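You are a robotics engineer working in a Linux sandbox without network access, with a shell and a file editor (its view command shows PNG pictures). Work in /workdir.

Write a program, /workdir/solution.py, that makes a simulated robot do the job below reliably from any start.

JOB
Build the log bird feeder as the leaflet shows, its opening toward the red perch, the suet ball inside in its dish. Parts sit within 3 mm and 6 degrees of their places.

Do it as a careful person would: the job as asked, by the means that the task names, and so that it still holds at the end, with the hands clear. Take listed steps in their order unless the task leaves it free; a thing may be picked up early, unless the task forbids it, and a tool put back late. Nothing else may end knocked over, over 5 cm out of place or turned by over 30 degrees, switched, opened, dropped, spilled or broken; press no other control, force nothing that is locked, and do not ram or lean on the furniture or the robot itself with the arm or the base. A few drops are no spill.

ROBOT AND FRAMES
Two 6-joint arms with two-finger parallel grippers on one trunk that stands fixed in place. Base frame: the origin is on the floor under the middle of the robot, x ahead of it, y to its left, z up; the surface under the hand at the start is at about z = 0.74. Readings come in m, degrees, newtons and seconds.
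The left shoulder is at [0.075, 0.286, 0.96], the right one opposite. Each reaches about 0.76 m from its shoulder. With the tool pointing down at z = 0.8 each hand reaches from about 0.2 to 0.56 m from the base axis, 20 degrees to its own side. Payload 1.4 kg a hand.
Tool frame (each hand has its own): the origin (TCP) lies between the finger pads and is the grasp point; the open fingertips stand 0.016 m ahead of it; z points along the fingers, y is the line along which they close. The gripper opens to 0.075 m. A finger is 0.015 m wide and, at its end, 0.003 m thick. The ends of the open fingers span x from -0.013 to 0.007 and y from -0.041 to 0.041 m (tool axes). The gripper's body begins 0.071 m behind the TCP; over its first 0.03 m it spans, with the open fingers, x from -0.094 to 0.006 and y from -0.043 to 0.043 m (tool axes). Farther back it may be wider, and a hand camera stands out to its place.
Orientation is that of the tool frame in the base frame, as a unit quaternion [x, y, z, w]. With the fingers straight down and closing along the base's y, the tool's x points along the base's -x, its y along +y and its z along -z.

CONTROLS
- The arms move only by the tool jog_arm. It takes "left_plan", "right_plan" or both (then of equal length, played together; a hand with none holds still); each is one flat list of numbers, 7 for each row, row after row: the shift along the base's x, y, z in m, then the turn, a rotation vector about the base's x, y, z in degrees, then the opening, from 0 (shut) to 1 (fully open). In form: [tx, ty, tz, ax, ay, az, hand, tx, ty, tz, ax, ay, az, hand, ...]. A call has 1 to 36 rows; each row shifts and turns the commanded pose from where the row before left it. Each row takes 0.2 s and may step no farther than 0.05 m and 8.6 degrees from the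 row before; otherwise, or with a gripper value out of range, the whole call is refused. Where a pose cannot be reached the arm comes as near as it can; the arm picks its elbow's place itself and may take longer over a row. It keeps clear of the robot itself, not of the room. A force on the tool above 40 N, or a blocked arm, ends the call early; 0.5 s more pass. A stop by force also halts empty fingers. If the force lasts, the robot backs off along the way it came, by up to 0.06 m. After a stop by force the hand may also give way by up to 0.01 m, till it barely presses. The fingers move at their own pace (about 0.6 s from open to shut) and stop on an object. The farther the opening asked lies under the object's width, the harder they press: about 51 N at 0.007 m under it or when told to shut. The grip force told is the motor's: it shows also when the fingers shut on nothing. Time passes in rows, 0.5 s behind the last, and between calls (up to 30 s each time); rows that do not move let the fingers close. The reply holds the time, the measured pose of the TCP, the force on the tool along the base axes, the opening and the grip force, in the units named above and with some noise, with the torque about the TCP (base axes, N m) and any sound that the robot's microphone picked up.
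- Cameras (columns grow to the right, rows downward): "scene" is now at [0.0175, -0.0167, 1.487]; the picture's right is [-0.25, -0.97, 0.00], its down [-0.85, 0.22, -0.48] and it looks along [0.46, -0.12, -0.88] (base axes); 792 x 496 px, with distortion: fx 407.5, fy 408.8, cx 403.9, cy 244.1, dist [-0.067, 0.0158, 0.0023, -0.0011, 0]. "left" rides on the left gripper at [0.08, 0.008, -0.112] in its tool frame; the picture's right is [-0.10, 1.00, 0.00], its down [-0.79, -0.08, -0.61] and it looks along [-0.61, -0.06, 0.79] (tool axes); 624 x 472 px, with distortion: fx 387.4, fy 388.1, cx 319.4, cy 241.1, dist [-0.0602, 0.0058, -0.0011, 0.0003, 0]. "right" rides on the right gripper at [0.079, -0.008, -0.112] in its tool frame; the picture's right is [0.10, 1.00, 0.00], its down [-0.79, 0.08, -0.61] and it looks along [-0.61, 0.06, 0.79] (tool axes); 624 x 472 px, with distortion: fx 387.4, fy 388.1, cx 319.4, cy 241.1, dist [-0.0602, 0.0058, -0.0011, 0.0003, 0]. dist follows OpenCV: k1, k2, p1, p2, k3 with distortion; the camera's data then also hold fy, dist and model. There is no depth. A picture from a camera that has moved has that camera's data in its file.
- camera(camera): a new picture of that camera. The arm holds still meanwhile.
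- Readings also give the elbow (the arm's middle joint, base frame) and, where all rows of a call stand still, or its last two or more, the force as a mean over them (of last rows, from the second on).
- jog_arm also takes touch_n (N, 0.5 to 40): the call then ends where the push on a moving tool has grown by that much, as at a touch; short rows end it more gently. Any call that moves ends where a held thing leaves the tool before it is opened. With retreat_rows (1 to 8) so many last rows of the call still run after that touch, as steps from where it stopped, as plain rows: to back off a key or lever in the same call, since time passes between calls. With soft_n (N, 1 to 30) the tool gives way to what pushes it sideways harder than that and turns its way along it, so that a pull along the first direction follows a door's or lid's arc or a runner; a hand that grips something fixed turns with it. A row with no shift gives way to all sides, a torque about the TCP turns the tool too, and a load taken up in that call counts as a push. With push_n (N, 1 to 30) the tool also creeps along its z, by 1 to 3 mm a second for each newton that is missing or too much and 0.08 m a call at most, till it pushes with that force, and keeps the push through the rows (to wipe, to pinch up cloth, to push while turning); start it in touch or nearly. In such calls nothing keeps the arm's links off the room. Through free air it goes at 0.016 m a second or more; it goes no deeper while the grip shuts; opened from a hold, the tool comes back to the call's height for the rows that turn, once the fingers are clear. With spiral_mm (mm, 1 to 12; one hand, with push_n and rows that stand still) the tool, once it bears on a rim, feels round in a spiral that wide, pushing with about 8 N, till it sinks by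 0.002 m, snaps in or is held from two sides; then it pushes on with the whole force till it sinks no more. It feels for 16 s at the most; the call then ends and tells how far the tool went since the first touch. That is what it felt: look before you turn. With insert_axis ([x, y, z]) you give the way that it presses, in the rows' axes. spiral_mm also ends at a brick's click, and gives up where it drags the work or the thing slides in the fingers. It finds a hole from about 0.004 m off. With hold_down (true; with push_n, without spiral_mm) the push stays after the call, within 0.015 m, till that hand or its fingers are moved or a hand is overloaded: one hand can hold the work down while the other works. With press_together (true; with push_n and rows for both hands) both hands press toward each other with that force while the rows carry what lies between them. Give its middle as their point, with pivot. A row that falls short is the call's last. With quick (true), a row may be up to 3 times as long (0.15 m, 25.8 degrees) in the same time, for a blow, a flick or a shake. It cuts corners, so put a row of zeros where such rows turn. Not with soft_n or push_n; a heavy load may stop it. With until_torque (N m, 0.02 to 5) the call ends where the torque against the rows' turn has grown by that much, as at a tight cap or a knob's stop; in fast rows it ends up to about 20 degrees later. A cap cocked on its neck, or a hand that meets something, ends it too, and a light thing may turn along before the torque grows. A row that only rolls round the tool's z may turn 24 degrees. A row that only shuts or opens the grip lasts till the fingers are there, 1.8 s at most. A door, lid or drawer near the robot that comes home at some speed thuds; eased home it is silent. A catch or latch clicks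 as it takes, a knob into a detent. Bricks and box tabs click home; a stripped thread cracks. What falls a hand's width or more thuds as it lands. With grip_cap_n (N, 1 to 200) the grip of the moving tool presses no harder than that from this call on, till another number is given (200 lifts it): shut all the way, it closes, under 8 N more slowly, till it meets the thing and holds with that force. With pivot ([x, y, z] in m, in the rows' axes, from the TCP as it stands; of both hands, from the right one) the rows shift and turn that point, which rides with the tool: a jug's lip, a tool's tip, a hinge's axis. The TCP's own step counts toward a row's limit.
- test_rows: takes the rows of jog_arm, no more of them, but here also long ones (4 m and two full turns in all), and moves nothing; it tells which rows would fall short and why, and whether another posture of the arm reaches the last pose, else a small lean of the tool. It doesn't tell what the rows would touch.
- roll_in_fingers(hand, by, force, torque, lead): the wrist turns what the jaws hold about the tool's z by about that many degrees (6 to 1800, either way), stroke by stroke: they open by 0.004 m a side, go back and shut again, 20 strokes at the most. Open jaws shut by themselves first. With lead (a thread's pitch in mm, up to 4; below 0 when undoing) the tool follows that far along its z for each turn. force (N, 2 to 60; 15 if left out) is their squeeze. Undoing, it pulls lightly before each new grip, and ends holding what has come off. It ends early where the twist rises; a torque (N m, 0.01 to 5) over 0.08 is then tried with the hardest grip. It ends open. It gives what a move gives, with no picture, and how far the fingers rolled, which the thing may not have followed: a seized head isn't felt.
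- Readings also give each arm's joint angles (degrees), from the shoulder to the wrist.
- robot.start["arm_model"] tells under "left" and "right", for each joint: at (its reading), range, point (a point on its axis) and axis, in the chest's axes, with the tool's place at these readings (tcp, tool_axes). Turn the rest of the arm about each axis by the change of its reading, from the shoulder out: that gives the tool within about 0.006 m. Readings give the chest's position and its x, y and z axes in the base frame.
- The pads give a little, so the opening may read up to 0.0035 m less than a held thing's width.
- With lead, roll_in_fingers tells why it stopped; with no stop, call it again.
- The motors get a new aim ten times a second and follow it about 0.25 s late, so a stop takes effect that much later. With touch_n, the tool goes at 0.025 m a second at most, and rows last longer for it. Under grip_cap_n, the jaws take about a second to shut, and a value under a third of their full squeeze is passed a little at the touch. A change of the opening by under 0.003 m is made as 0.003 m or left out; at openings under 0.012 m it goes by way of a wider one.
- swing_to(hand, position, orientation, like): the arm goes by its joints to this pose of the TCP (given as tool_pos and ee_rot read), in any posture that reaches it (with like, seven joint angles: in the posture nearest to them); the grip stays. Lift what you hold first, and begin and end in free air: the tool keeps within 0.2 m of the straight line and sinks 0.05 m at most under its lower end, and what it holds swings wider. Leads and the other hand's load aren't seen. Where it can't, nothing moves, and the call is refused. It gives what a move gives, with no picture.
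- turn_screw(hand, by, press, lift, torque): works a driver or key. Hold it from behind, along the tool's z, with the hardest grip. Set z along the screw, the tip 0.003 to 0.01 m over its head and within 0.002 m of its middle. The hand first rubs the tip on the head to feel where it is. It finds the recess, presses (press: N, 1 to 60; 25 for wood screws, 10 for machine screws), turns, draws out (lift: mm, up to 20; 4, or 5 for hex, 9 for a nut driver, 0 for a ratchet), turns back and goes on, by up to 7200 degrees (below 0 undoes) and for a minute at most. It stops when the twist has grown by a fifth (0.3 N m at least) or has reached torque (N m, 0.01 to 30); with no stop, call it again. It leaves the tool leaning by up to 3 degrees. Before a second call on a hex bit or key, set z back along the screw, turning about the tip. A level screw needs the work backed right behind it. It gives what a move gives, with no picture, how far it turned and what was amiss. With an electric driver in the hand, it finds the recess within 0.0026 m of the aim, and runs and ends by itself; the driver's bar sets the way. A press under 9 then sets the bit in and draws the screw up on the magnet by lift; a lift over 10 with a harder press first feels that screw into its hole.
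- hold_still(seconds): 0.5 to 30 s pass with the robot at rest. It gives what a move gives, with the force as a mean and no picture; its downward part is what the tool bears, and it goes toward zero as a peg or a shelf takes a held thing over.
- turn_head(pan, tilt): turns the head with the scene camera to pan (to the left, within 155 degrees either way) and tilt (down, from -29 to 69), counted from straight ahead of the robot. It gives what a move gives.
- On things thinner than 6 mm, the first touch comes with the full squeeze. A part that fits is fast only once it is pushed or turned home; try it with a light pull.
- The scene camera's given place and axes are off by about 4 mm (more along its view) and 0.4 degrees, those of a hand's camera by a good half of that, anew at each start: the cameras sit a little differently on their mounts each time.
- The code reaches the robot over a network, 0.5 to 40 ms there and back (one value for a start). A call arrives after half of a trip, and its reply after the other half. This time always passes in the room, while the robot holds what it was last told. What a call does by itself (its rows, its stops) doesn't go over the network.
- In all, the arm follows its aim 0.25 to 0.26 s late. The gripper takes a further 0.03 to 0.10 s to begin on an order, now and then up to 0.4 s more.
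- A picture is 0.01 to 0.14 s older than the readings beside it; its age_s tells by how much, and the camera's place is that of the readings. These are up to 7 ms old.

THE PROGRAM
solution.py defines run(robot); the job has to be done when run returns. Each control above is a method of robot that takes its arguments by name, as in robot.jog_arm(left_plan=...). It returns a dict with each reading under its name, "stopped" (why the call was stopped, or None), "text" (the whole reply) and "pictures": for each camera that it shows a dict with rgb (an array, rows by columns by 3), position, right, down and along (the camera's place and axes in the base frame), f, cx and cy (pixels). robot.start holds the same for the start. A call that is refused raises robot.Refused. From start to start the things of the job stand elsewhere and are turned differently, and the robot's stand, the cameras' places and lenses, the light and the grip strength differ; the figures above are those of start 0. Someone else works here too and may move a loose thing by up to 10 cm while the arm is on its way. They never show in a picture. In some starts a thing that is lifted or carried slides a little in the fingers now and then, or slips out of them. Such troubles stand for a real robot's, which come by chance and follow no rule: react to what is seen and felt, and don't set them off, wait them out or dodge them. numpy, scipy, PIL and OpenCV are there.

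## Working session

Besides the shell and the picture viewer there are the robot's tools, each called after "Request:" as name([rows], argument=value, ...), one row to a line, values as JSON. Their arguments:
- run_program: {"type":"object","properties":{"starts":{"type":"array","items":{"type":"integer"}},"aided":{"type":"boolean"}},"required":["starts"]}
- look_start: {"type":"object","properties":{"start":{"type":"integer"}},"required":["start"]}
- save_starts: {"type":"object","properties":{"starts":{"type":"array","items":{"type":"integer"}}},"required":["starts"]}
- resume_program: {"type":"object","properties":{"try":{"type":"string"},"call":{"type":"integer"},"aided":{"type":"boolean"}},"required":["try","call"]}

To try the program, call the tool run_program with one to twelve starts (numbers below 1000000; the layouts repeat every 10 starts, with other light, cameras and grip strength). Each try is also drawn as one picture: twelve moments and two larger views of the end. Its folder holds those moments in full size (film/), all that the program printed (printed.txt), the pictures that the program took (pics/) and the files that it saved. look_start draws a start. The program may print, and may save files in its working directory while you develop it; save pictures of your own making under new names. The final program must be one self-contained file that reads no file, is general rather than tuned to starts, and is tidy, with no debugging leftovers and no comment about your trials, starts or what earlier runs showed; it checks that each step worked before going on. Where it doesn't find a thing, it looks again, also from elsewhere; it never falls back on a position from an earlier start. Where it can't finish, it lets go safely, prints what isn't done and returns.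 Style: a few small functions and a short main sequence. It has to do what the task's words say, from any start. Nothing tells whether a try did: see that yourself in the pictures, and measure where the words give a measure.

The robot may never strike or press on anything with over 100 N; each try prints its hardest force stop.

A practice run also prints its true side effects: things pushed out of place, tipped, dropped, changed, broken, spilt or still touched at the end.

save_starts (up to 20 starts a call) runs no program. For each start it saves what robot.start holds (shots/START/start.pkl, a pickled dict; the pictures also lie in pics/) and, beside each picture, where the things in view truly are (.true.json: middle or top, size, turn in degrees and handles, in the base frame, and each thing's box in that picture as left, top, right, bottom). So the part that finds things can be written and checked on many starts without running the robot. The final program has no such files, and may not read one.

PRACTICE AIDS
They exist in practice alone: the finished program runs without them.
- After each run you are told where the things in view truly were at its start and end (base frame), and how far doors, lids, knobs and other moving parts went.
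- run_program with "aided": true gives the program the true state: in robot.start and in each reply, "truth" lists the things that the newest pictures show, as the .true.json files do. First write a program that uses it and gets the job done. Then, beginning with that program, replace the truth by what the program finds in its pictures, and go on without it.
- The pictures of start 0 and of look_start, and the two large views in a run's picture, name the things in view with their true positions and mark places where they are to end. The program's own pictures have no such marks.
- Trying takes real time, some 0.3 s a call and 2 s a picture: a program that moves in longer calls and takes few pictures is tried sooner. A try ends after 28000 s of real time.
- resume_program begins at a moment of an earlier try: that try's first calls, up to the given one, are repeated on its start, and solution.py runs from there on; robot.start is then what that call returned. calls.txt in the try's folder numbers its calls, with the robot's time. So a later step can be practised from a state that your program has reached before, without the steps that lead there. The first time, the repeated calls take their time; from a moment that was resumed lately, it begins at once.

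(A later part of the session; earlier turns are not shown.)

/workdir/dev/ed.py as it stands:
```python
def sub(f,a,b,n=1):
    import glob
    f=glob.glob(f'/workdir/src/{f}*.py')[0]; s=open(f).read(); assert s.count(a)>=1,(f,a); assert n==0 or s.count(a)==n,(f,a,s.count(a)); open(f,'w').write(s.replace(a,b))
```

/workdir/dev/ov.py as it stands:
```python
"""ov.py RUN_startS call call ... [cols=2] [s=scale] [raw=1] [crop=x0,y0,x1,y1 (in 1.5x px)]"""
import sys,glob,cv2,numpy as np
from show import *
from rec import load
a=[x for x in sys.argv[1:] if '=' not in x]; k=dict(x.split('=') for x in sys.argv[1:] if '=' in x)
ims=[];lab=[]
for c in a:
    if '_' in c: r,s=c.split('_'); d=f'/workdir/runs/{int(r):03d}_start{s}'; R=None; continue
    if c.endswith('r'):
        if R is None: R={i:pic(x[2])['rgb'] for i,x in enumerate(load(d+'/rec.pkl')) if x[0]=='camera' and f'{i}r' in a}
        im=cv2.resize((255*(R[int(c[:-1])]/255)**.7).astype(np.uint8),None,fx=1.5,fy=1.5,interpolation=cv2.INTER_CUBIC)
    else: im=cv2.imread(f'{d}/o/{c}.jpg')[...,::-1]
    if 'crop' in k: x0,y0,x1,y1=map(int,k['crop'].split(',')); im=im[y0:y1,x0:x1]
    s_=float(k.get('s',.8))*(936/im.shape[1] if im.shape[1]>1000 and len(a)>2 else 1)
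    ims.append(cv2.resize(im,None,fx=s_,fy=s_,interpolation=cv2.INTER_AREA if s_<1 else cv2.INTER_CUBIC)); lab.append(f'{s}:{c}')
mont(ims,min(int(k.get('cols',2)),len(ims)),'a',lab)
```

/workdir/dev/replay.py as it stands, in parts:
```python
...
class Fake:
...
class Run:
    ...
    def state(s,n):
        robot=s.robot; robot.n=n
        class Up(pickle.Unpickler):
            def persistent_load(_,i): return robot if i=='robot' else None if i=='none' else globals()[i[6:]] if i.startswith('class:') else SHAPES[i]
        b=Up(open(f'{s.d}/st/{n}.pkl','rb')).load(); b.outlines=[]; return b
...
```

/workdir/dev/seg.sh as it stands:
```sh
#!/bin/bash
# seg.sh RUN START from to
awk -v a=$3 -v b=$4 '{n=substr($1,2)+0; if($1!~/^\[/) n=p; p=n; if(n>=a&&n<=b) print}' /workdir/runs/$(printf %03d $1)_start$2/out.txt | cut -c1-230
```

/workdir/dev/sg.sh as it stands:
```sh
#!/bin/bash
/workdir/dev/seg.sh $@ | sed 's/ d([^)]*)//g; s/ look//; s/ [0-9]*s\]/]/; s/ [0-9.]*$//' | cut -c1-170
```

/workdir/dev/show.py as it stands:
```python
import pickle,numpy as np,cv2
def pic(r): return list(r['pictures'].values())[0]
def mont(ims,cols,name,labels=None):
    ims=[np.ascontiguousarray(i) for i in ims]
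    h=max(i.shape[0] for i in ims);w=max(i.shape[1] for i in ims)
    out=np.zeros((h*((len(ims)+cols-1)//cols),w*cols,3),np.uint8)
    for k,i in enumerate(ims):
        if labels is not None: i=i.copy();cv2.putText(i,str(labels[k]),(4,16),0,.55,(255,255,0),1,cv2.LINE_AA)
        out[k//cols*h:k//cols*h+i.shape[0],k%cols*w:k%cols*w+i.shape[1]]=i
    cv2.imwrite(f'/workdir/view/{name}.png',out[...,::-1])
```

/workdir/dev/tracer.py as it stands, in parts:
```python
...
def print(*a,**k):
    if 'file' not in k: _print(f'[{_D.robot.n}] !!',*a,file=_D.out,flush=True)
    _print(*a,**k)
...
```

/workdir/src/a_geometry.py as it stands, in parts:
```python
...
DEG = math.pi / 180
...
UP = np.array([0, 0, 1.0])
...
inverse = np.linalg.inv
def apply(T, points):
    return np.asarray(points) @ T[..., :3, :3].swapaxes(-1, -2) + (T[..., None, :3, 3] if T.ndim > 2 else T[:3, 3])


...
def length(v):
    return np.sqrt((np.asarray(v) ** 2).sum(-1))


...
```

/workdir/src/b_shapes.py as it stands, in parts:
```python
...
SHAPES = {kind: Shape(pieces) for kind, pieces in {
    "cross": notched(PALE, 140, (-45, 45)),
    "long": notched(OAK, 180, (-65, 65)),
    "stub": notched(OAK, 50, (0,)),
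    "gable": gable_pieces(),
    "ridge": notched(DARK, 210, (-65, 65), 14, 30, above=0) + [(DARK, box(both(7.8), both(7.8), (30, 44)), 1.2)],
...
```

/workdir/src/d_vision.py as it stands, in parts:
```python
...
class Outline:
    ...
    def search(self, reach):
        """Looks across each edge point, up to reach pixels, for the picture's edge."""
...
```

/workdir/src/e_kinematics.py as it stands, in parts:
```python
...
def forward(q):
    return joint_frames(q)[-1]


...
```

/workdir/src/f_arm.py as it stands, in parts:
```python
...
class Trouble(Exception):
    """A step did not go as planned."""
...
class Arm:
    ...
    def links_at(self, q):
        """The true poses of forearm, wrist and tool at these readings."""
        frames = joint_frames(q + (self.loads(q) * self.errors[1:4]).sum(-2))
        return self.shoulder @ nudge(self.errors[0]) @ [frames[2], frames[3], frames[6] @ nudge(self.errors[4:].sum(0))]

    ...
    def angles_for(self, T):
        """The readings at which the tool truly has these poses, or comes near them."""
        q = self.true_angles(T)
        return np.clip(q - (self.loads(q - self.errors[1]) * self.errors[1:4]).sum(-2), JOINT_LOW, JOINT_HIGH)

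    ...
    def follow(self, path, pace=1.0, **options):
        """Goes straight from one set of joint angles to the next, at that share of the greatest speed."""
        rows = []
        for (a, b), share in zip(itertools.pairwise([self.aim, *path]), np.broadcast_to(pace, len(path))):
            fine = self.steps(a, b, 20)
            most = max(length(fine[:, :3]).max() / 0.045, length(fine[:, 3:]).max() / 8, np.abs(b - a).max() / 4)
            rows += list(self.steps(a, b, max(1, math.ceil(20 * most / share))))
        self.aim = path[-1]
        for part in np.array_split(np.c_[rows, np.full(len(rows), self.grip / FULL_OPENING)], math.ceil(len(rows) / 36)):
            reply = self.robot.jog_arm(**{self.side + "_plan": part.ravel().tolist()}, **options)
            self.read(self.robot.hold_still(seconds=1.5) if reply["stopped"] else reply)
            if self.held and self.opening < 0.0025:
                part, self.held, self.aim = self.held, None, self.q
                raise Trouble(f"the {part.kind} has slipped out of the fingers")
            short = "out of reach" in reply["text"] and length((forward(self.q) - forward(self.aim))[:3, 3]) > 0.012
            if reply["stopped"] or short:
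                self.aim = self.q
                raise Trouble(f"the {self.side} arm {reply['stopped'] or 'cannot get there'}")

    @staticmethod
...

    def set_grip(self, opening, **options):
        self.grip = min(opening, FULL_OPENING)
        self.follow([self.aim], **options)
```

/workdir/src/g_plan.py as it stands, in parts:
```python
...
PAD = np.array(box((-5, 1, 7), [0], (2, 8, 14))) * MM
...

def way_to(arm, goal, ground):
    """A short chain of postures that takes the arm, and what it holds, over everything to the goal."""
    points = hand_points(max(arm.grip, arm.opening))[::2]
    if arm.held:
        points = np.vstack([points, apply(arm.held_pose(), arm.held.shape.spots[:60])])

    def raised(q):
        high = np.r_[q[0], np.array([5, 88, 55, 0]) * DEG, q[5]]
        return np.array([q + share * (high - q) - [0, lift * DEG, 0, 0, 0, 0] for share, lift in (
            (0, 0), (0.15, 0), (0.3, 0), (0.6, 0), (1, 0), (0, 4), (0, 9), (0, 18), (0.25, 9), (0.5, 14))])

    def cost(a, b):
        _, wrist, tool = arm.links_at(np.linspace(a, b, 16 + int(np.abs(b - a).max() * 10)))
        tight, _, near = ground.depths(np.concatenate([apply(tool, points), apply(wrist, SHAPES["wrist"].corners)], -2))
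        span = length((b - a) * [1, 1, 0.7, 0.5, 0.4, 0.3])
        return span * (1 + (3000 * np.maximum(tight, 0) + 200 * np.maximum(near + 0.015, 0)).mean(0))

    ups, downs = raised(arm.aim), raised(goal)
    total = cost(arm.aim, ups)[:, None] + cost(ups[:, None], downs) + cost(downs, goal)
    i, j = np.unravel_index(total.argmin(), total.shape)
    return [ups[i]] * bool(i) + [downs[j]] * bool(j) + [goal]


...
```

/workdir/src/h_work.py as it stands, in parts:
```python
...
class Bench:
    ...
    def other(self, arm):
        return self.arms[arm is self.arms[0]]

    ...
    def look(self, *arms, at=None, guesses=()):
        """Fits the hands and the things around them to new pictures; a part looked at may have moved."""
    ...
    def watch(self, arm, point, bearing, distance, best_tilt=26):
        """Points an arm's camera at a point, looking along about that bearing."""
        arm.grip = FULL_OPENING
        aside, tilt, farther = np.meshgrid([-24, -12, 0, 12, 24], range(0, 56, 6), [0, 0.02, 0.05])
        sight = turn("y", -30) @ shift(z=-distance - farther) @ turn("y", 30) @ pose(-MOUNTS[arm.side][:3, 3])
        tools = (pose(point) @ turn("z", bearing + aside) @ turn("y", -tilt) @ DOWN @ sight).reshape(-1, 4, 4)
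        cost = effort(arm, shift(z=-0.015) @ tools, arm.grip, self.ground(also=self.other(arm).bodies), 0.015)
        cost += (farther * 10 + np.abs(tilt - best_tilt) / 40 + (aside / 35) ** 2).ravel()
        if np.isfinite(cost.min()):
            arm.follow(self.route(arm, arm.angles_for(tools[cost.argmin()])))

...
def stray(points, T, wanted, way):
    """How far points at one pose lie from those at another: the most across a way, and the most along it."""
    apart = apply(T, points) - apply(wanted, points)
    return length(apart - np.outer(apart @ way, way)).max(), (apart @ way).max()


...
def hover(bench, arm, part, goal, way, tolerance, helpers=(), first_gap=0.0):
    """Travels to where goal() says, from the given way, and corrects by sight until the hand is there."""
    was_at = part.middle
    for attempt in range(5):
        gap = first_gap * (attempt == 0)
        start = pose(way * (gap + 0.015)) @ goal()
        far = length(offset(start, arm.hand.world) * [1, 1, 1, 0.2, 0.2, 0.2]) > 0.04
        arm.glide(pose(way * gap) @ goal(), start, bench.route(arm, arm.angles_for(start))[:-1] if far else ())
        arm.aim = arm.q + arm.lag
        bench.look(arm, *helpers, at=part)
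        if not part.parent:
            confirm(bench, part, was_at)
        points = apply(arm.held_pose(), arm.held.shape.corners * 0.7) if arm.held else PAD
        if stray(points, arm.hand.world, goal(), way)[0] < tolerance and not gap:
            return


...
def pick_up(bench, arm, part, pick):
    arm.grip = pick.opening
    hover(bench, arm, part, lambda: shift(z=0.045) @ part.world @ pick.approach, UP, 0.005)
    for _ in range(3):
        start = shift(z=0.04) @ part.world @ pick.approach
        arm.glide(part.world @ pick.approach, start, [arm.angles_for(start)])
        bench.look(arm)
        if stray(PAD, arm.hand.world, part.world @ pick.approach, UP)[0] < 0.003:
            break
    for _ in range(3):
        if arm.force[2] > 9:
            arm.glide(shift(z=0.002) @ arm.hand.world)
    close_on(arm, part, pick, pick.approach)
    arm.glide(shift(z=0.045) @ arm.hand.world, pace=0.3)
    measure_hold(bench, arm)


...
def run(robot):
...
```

```bash
cd /workdir/dev; export OMP_NUM_THREADS=1; cat > t.py <<'E'
from replay import *
import re
np.set_printoptions(precision=1,floatmode='fixed')
for d in sorted(glob.glob('/workdir/runs/024*')):
    st=d.split('start')[1]; L=open(d+'/out.txt').readlines(); run=Run.__new__(Run); run.d=d; run.robot=Fake([(0,0,0)])
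    for i,l in enumerate(L):
        if ' PICK ' in l: pick=l
        if (' shut ' in l or 'fingers missed' in l) and ' look ' in L[i-1] and re.search(r'look [lr] ',L[i-1]):
            e=np.array(re.search(r'err\(([^)]*)',L[i-1])[1].split(),float); n=int(re.match(r'\[(\d+)',L[i-1])[1]); tilt=int(re.search(r'tilt(\d+)',pick)[1])
            if length(e[:3])>4.5 or tilt>55:
                b=run.state(n-1); a=b.arms['right' in pick]; T=a.hand.world
                print(st,n,' '.join(pick.split()[3:4]+pick.split()[8:11]),re.search(r'mis\d+',pick)[0],'err',e[:3],'q3 %.0f'%(a.q[2]/DEG),'dq',(a.q-a.aim)/DEG,'F',a.force.round().astype(int),'palm z %.0f'%(apply(T,SHAPES['palm'].corners)[:,2].min()*1e3-740),'MISS'*('missed' in l))
E
python t.py; python ov.py 24_1007 392 404 24_1008 471 cols=3 s=0.6
```

```text
1000 171 cross tilt50 lean0 c2.5 mis0 err [-3.9  2.5 -3.3] q3 35 dq [ 0.2 -0.1 -1.4  1.2  0.3 -0.9] F [0 0 1] palm z 24 
1000 453 gable tilt57 lean5 c6.1 mis21 err [ 1.5 -0.0 -1.7] q3 41 dq [ 0.2 -0.6  0.3  0.5  0.3  0.3] F [-5  1  2] palm z 11 
1000 604 turret tilt61 lean4 c4.0 mis6 err [ 3.1 -0.6 -1.2] q3 42 dq [-0.1  0.2 -0.6  0.8 -0.5 -0.8] F [-9  1  2] palm z 7 
1003 355 long tilt58 lean0 c1.9 mis0 err [ 2.3 -1.4 -0.5] q3 22 dq [-0.1 -1.7  2.7 -1.0 -0.6  0.1] F [-1  0  2] palm z 3 
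1004 70 dish tilt3 lean-0 c0.4 mis0 err [-1.9  2.0  4.0] q3 109 dq [ 0.2 -0.3 -0.4  0.5  0.4  0.2] F [ 1 -1  1] palm z 88 
1005 209 stub tilt58 lean0 c3.4 mis0 err [-6.4  0.2  1.1] q3 29 dq [ 0.1  0.7 -2.2  0.9  0.2 -0.6] F [-8  5  4] palm z 5 
1005 329 long tilt2 lean-0 c0.9 mis0 err [-2.3 -1.1 -4.3] q3 45 dq [-0.1 -0.8 -0.4  0.5  0.6 -0.4] F [-5  2  2] palm z 91 
1005 403 gable tilt56 lean-11 c5.9 mis15 err [ 0.2 -0.1 -1.2] q3 43 dq [-0.0 -0.9  0.9 -0.3  0.4 -0.6] F [-1  0  2] palm z 8 
1006 35 dish tilt33 lean0 c0.8 mis0 err [-3.9 -1.2 -5.3] q3 43 dq [-0.2 -1.0 -0.1  0.5 -0.6 -0.7] F [-2  0  2] palm z 74 
1007 365 gable tilt61 lean0 c2.3 mis0 err [-2.1  0.0 -1.5] q3 31 dq [-0.2  0.0 -1.1  1.2 -0.9 -0.7] F [-6  0  2] palm z 9 
1007 392 gable tilt60 lean4 c8.0 mis16 err [-12.4   2.2  -5.2] q3 29 dq [ 0.1 -1.7  1.5 -0.7 -0.7 -0.5] F [-8  1  3] palm z 10 MISS
1007 404 gable tilt60 lean18 c18.4 mis40 err [-1.6  0.8  0.9] q3 25 dq [ 0.1  0.3 -1.1  1.0  0.2  0.3] F [-7  0  3] palm z -1 
1008 54 dish tilt1 lean-0 c0.4 mis0 err [-2.6  1.0  5.1] q3 82 dq [ 0.0 -0.3 -0.4  0.7 -0.7  0.2] F [-1  0  2] palm z 87 
1008 435 gable tilt41 lean4 c4.1 mis7 err [-5.9  3.0 -6.0] q3 46 dq [ 0.2 -1.2  0.1  0.4 -0.7 -0.4] F [0 1 3] palm z 57 
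1008 473 gable tilt64 lean24 c13.0 mis32 err [-8.2  6.5 -3.3] q3 31 dq [-0.2 -2.2  2.2 -0.6  0.7  0.1] F [1 1 2] palm z 11 
1009 37 turret tilt31 lean0 c0.5 mis0 err [-4.1 -0.7 -1.8] q3 51 dq [-0.0 -0.7 -0.2  0.5 -0.7 -0.7] F [-1  0  1] palm z 91 
1009 435 gable tilt22 lean0 c0.8 mis0 err [-2.6 -0.6 -4.0] q3 43 dq [-0.1 -0.7 -0.1  0.4 -0.6 -0.5] F [-2  0  1] palm z 80 
1009 569 roof tilt49 lean-0 c2.6 mis0 err [4.9 2.7 0.2] q3 19 dq [-0.2  0.9 -1.9  1.0  0.8  0.7] F [-1  1  3] palm z 23 
1015 33 dish tilt3 lean-0 c0.4 mis0 err [-2.5 -0.3  5.7] q3 126 dq [-0.2 -0.4 -0.1  0.4 -0.5 -0.7] F [0 0 2] palm z 88 
1015 237 stub tilt58 lean-0 c3.9 mis0 err [-3.9  0.7  0.1] q3 26 dq [-0.1 -0.5  0.3  0.1  0.6  0.2] F [-6  4  3] palm z 6 
1015 448 gable tilt56 lean-11 c5.9 mis15 err [-1.0 -0.9 -0.4] q3 41 dq [ 0.2 -0.0 -1.2  1.4 -0.6 -0.4] F [-4 -1  2] palm z 10 
1015 521 roof tilt3 lean0 c1.6 mis0 err [-4.0  1.1 -4.9] q3 46 dq [ 0.2 -0.4 -1.4  1.0  0.6 -0.4] F [0 0 2] palm z 92 
1019 53 dish tilt46 lean0 c1.1 mis0 err [-3.9 -2.2 -1.9] q3 35 dq [-0.1 -1.1  1.0 -0.2  0.7  0.4] F [1 0 1] palm z 38 
1019 137 ball tilt27 lean-0 c0.6 mis0 err [-0.2  1.5 -4.7] q3 21 dq [ 0.0  0.1 -1.8  1.4  0.6  0.5] F [ 0 -1  0] palm z 82 
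```

View /workdir/view/a.png

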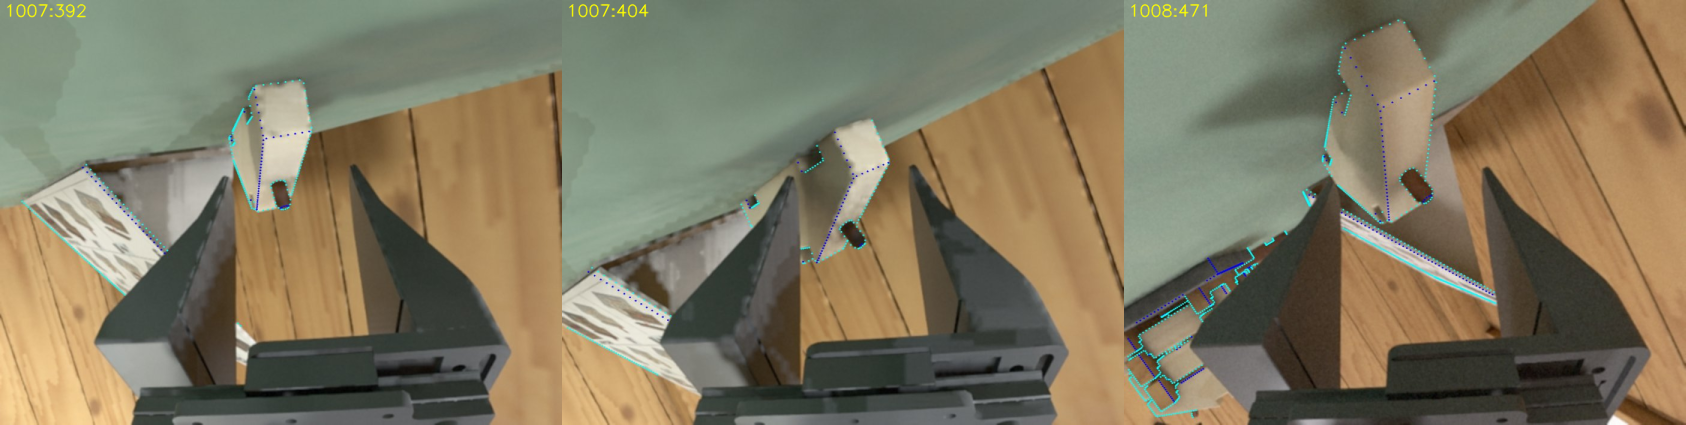

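```bash
cd /workdir/dev; export OMP_NUM_THREADS=1; python - <<'E'
from ed import sub
sub('h_work','''        bench.look(arm)
        if stray(PAD, arm.hand.world, part.world @ pick.approach, UP)[0] < 0.003:
            break
''','''        if arm.force[2] < 6:
            arm.settle()
        bench.look(arm)
        across, above = stray(PAD, arm.hand.world, part.world @ pick.approach, UP)
        if across < 0.003 and above < 0.0045:
            break
''')
sub('h_work','        arm.aim = arm.q + arm.lag\n','        arm.settle()\n')
sub('f_arm','''    def set_grip(self''','''    def settle(self):
        """After a glide through free air: works out from the readings where the commanded pose has got to."""
        self.aim = self.q + self.lag

    def set_grip(self''')
sub('f_arm','''            short = "out of reach" in reply["text"] and length((forward(self.q) - forward(self.aim))[:3, 3]) > 0.012
            if reply["stopped"] or short:
                self.aim = self.q
                raise Trouble(f"the {self.side} arm {reply['stopped'] or 'cannot get there'}")
''','''            self.check(reply)

    def check(self, reply):
        """Raises the trouble that has ended a move early, if any."""
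        short_by = length((forward(self.q) - forward(self.aim))[:3, 3]) * ("out of reach" in reply["text"])
        if reply["stopped"] or short_by > 0.012:
            self.aim = self.q
        if self.held and self.opening < 0.0025:
            part, self.held, self.aim = self.held, None, self.q
            raise Trouble(f"the {part.kind} has slipped out of the fingers")
        if reply["stopped"] or short_by > (0.012 if "would meet" in reply["text"] else 0.05):
            raise Trouble(f"the {self.side} arm {reply['stopped'] or 'cannot get there'}")
''')
sub('f_arm','''            if self.held and self.opening < 0.0025:
                part, self.held, self.aim = self.held, None, self.q
                raise Trouble(f"the {part.kind} has slipped out of the fingers")
            self.check''','''            self.check''')
sub('g_plan','''def way_to(arm''','''def nearness(arm, tools, other):
    """Grows as an arm with its tool in these poses comes close to the other arm."""
    links = arm.links_at(arm.angles_for(tools))
    points = np.concatenate([apply(T, body.shape.spots[:30]) for T, body in zip(links, arm.bodies)], 1).reshape(-1, 3)
    gaps = np.min([body.shape.gaps(apply(inverse(body.world), points)).min(1) for body in other.bodies], 0)
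    return (np.maximum(0.06 - gaps.reshape(len(tools), -1).min(1), 0) / 0.012) ** 2


def way_to(arm''')
sub('h_work','[0, 0.02, 0.05])','[0, 0.02, 0.05, 0.1])')
sub('h_work','''(aside / 35) ** 2).ravel()
''','''(aside / 35) ** 2).ravel() + nearness(arm, tools, self.other(arm))
''')
E
./sg.sh 24 1015 168 208 | grep -v seats| cut -c1-140; ./sg.sh 24 1002 546 566 | grep -v seats| cut -c1-140
```

```text
[170]   rl sup.56/.60 part.29/44,.60/27 pinch(-0.7 0.0 -1.6 0.0 0.2 -0.0) err(4.3 2.1 45.0 -0.0 1.2 0.0) F(5 0 -1)
[173]   rl sup.48/.60 part.25/43,.65/29 pinch(-0.7 -0.0 -1.7 0.0 0.5 -0.0) err(1.7 -0.7 17.3 0.1 -0.1 -0.0) F(0 -1 2)
[176]   rl sup.47/.60 part.27/44,.64/30 pinch(-0.8 -0.0 -1.6 0.0 0.4 -0.0) err(-1.1 0.2 16.1 -0.1 0.1 -0.0) F(-0 0 1)
[179]   rl sup.40/.60 part.12/39,.68/26 pinch(-0.5 -0.0 -1.8 0.1 1.8 -0.0) err(0.2 0.5 -1.1 0.4 -1.3 0.0) F(-0 -0 2)
[181]   CHECK
[183]   REFIT stub (0.1 -0.9 0.4 0.3 -0.7 3.8)
[183]   rl sup.56/.61 part.37/60,.67/29 err(0.3 -0.3 0.2 0.0 -0.8 5.5) F(0 -1 -2)
[186]   REFIT stub (0.1 0.3 -0.0 -0.7 0.1 3.8)
[186]   rl sup.52/.58 part.55/53,.62/30 err(0.1 -0.5 0.1 -0.7 -0.2 5.2) F(4 -1 0)
[189]   REFIT stub (0.1 0.4 -0.1 -0.6 0.1 4.3)
[189]   rl sup.56/.56 part.53/46,.59/30 err(0.4 -0.3 -0.0 -0.6 -0.0 5.3) F(4 1 0)
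[189] !! Trouble: the stub does not sit right
[196] survey False 18 gone [] new []
[198] survey False 18 gone [] new []
[200] survey False 18 gone [] new []
[203]   r sup.59 part.00/0 err(532.5 -145.1 740.0 -0.5 0.4 -84.8) F(-0 0 2)
[205]   r sup.56 part.00/0 err(532.5 -145.1 740.0 -0.5 0.4 -84.8) F(1 -4 2)
[206]   LOCATE stub ('(468 -190 805)', 'up', '(0.0 0.0 1.0)', 'propped') 2s
[206] === STEP 5 stub
[206] PICK stub right (470 -190 814) tilt5 lean1 c0.4 at(0 -2 17) w50 o72 mis0 q(15 44 82 49 -0 -8)
[208]   r sup.55 part.63/63 err(-7.3 -2.8 -43.1 -1.0 0.2 -1.5) F(0 0 2)
[548]   REFIT roof (0.0 -0.0 4.5 0.0 -20.8 -0.0)
[548]   rl sup.54/.61 part.59/102,.53/134 pinch(1.9 0.1 3.8 0.3 -21.2 0.2) err(9.2 64.7 -53.8 18.8 0.2 -11.8) F(-1 1 2)
[551]   rl sup.51/.63 part.49/93,.57/134 pinch(1.4 0.1 4.4 0.3 -21.4 0.2) err(0.7 -0.8 -40.3 0.5 -0.2 0.2) F(-1 1 3)
[554]   rl sup.49/.65 part.45/96,.54/132 pinch(1.2 0.1 4.1 0.3 -21.4 0.1) err(-2.4 3.3 -1.2 -0.5 -0.0 0.3) F(-3 -0 1)
[556]   shut 5.3 53.8 F(-0 -0 0)
[560]   rl sup.48/.64 part.43/90,.65/159 pinch(0.1 0.3 -0.5 0.6 0.4 -0.2) err(-2.4 -0.4 -0.7 -0.6 -0.4 0.2) F(-0 -0 0)
[561] === STEP 14 roof
[561] SEAT roof right (583 -101 863) tilt77 lean64 q(4 54 101 -46 52 -96)
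[565]   rl sup.34/.60 part.44/89,.55/114 pinch(0.3 0.3 -1.3 0.6 0.5 -0.3) err(-0.7 -5.6 48.8 -0.6 -0.8 -1.9) F(-4 -0 0)
```

```bash
cd /workdir; ls; wc -l src/*.py; cat dev/build.py
```

```text
bak
dev
pics
runs
shots
solution.py
src
start0
view
   81 src/a_geometry.py
  170 src/b_shapes.py
   35 src/c_colour.py
  257 src/d_vision.py
  180 src/dd_search.py
   57 src/e_kinematics.py
  177 src/f_arm.py
  343 src/g_plan.py
  549 src/h_work.py
 1849 total
import glob,sys
src='\n\n'.join(open(f).read().rstrip('\n')+'\n' for f in sorted(glob.glob('/workdir/src/*.py')))
if 'final' not in sys.argv:
    src+='\n\n'+open('/workdir/dev/tracer.py').read()
    for f in sys.argv[1:]: src+='\n'+open(f).read()
open('/workdir/solution.py','w').write(src); compile(src,'s','exec'); print(src.count('\n'),'lines')
```

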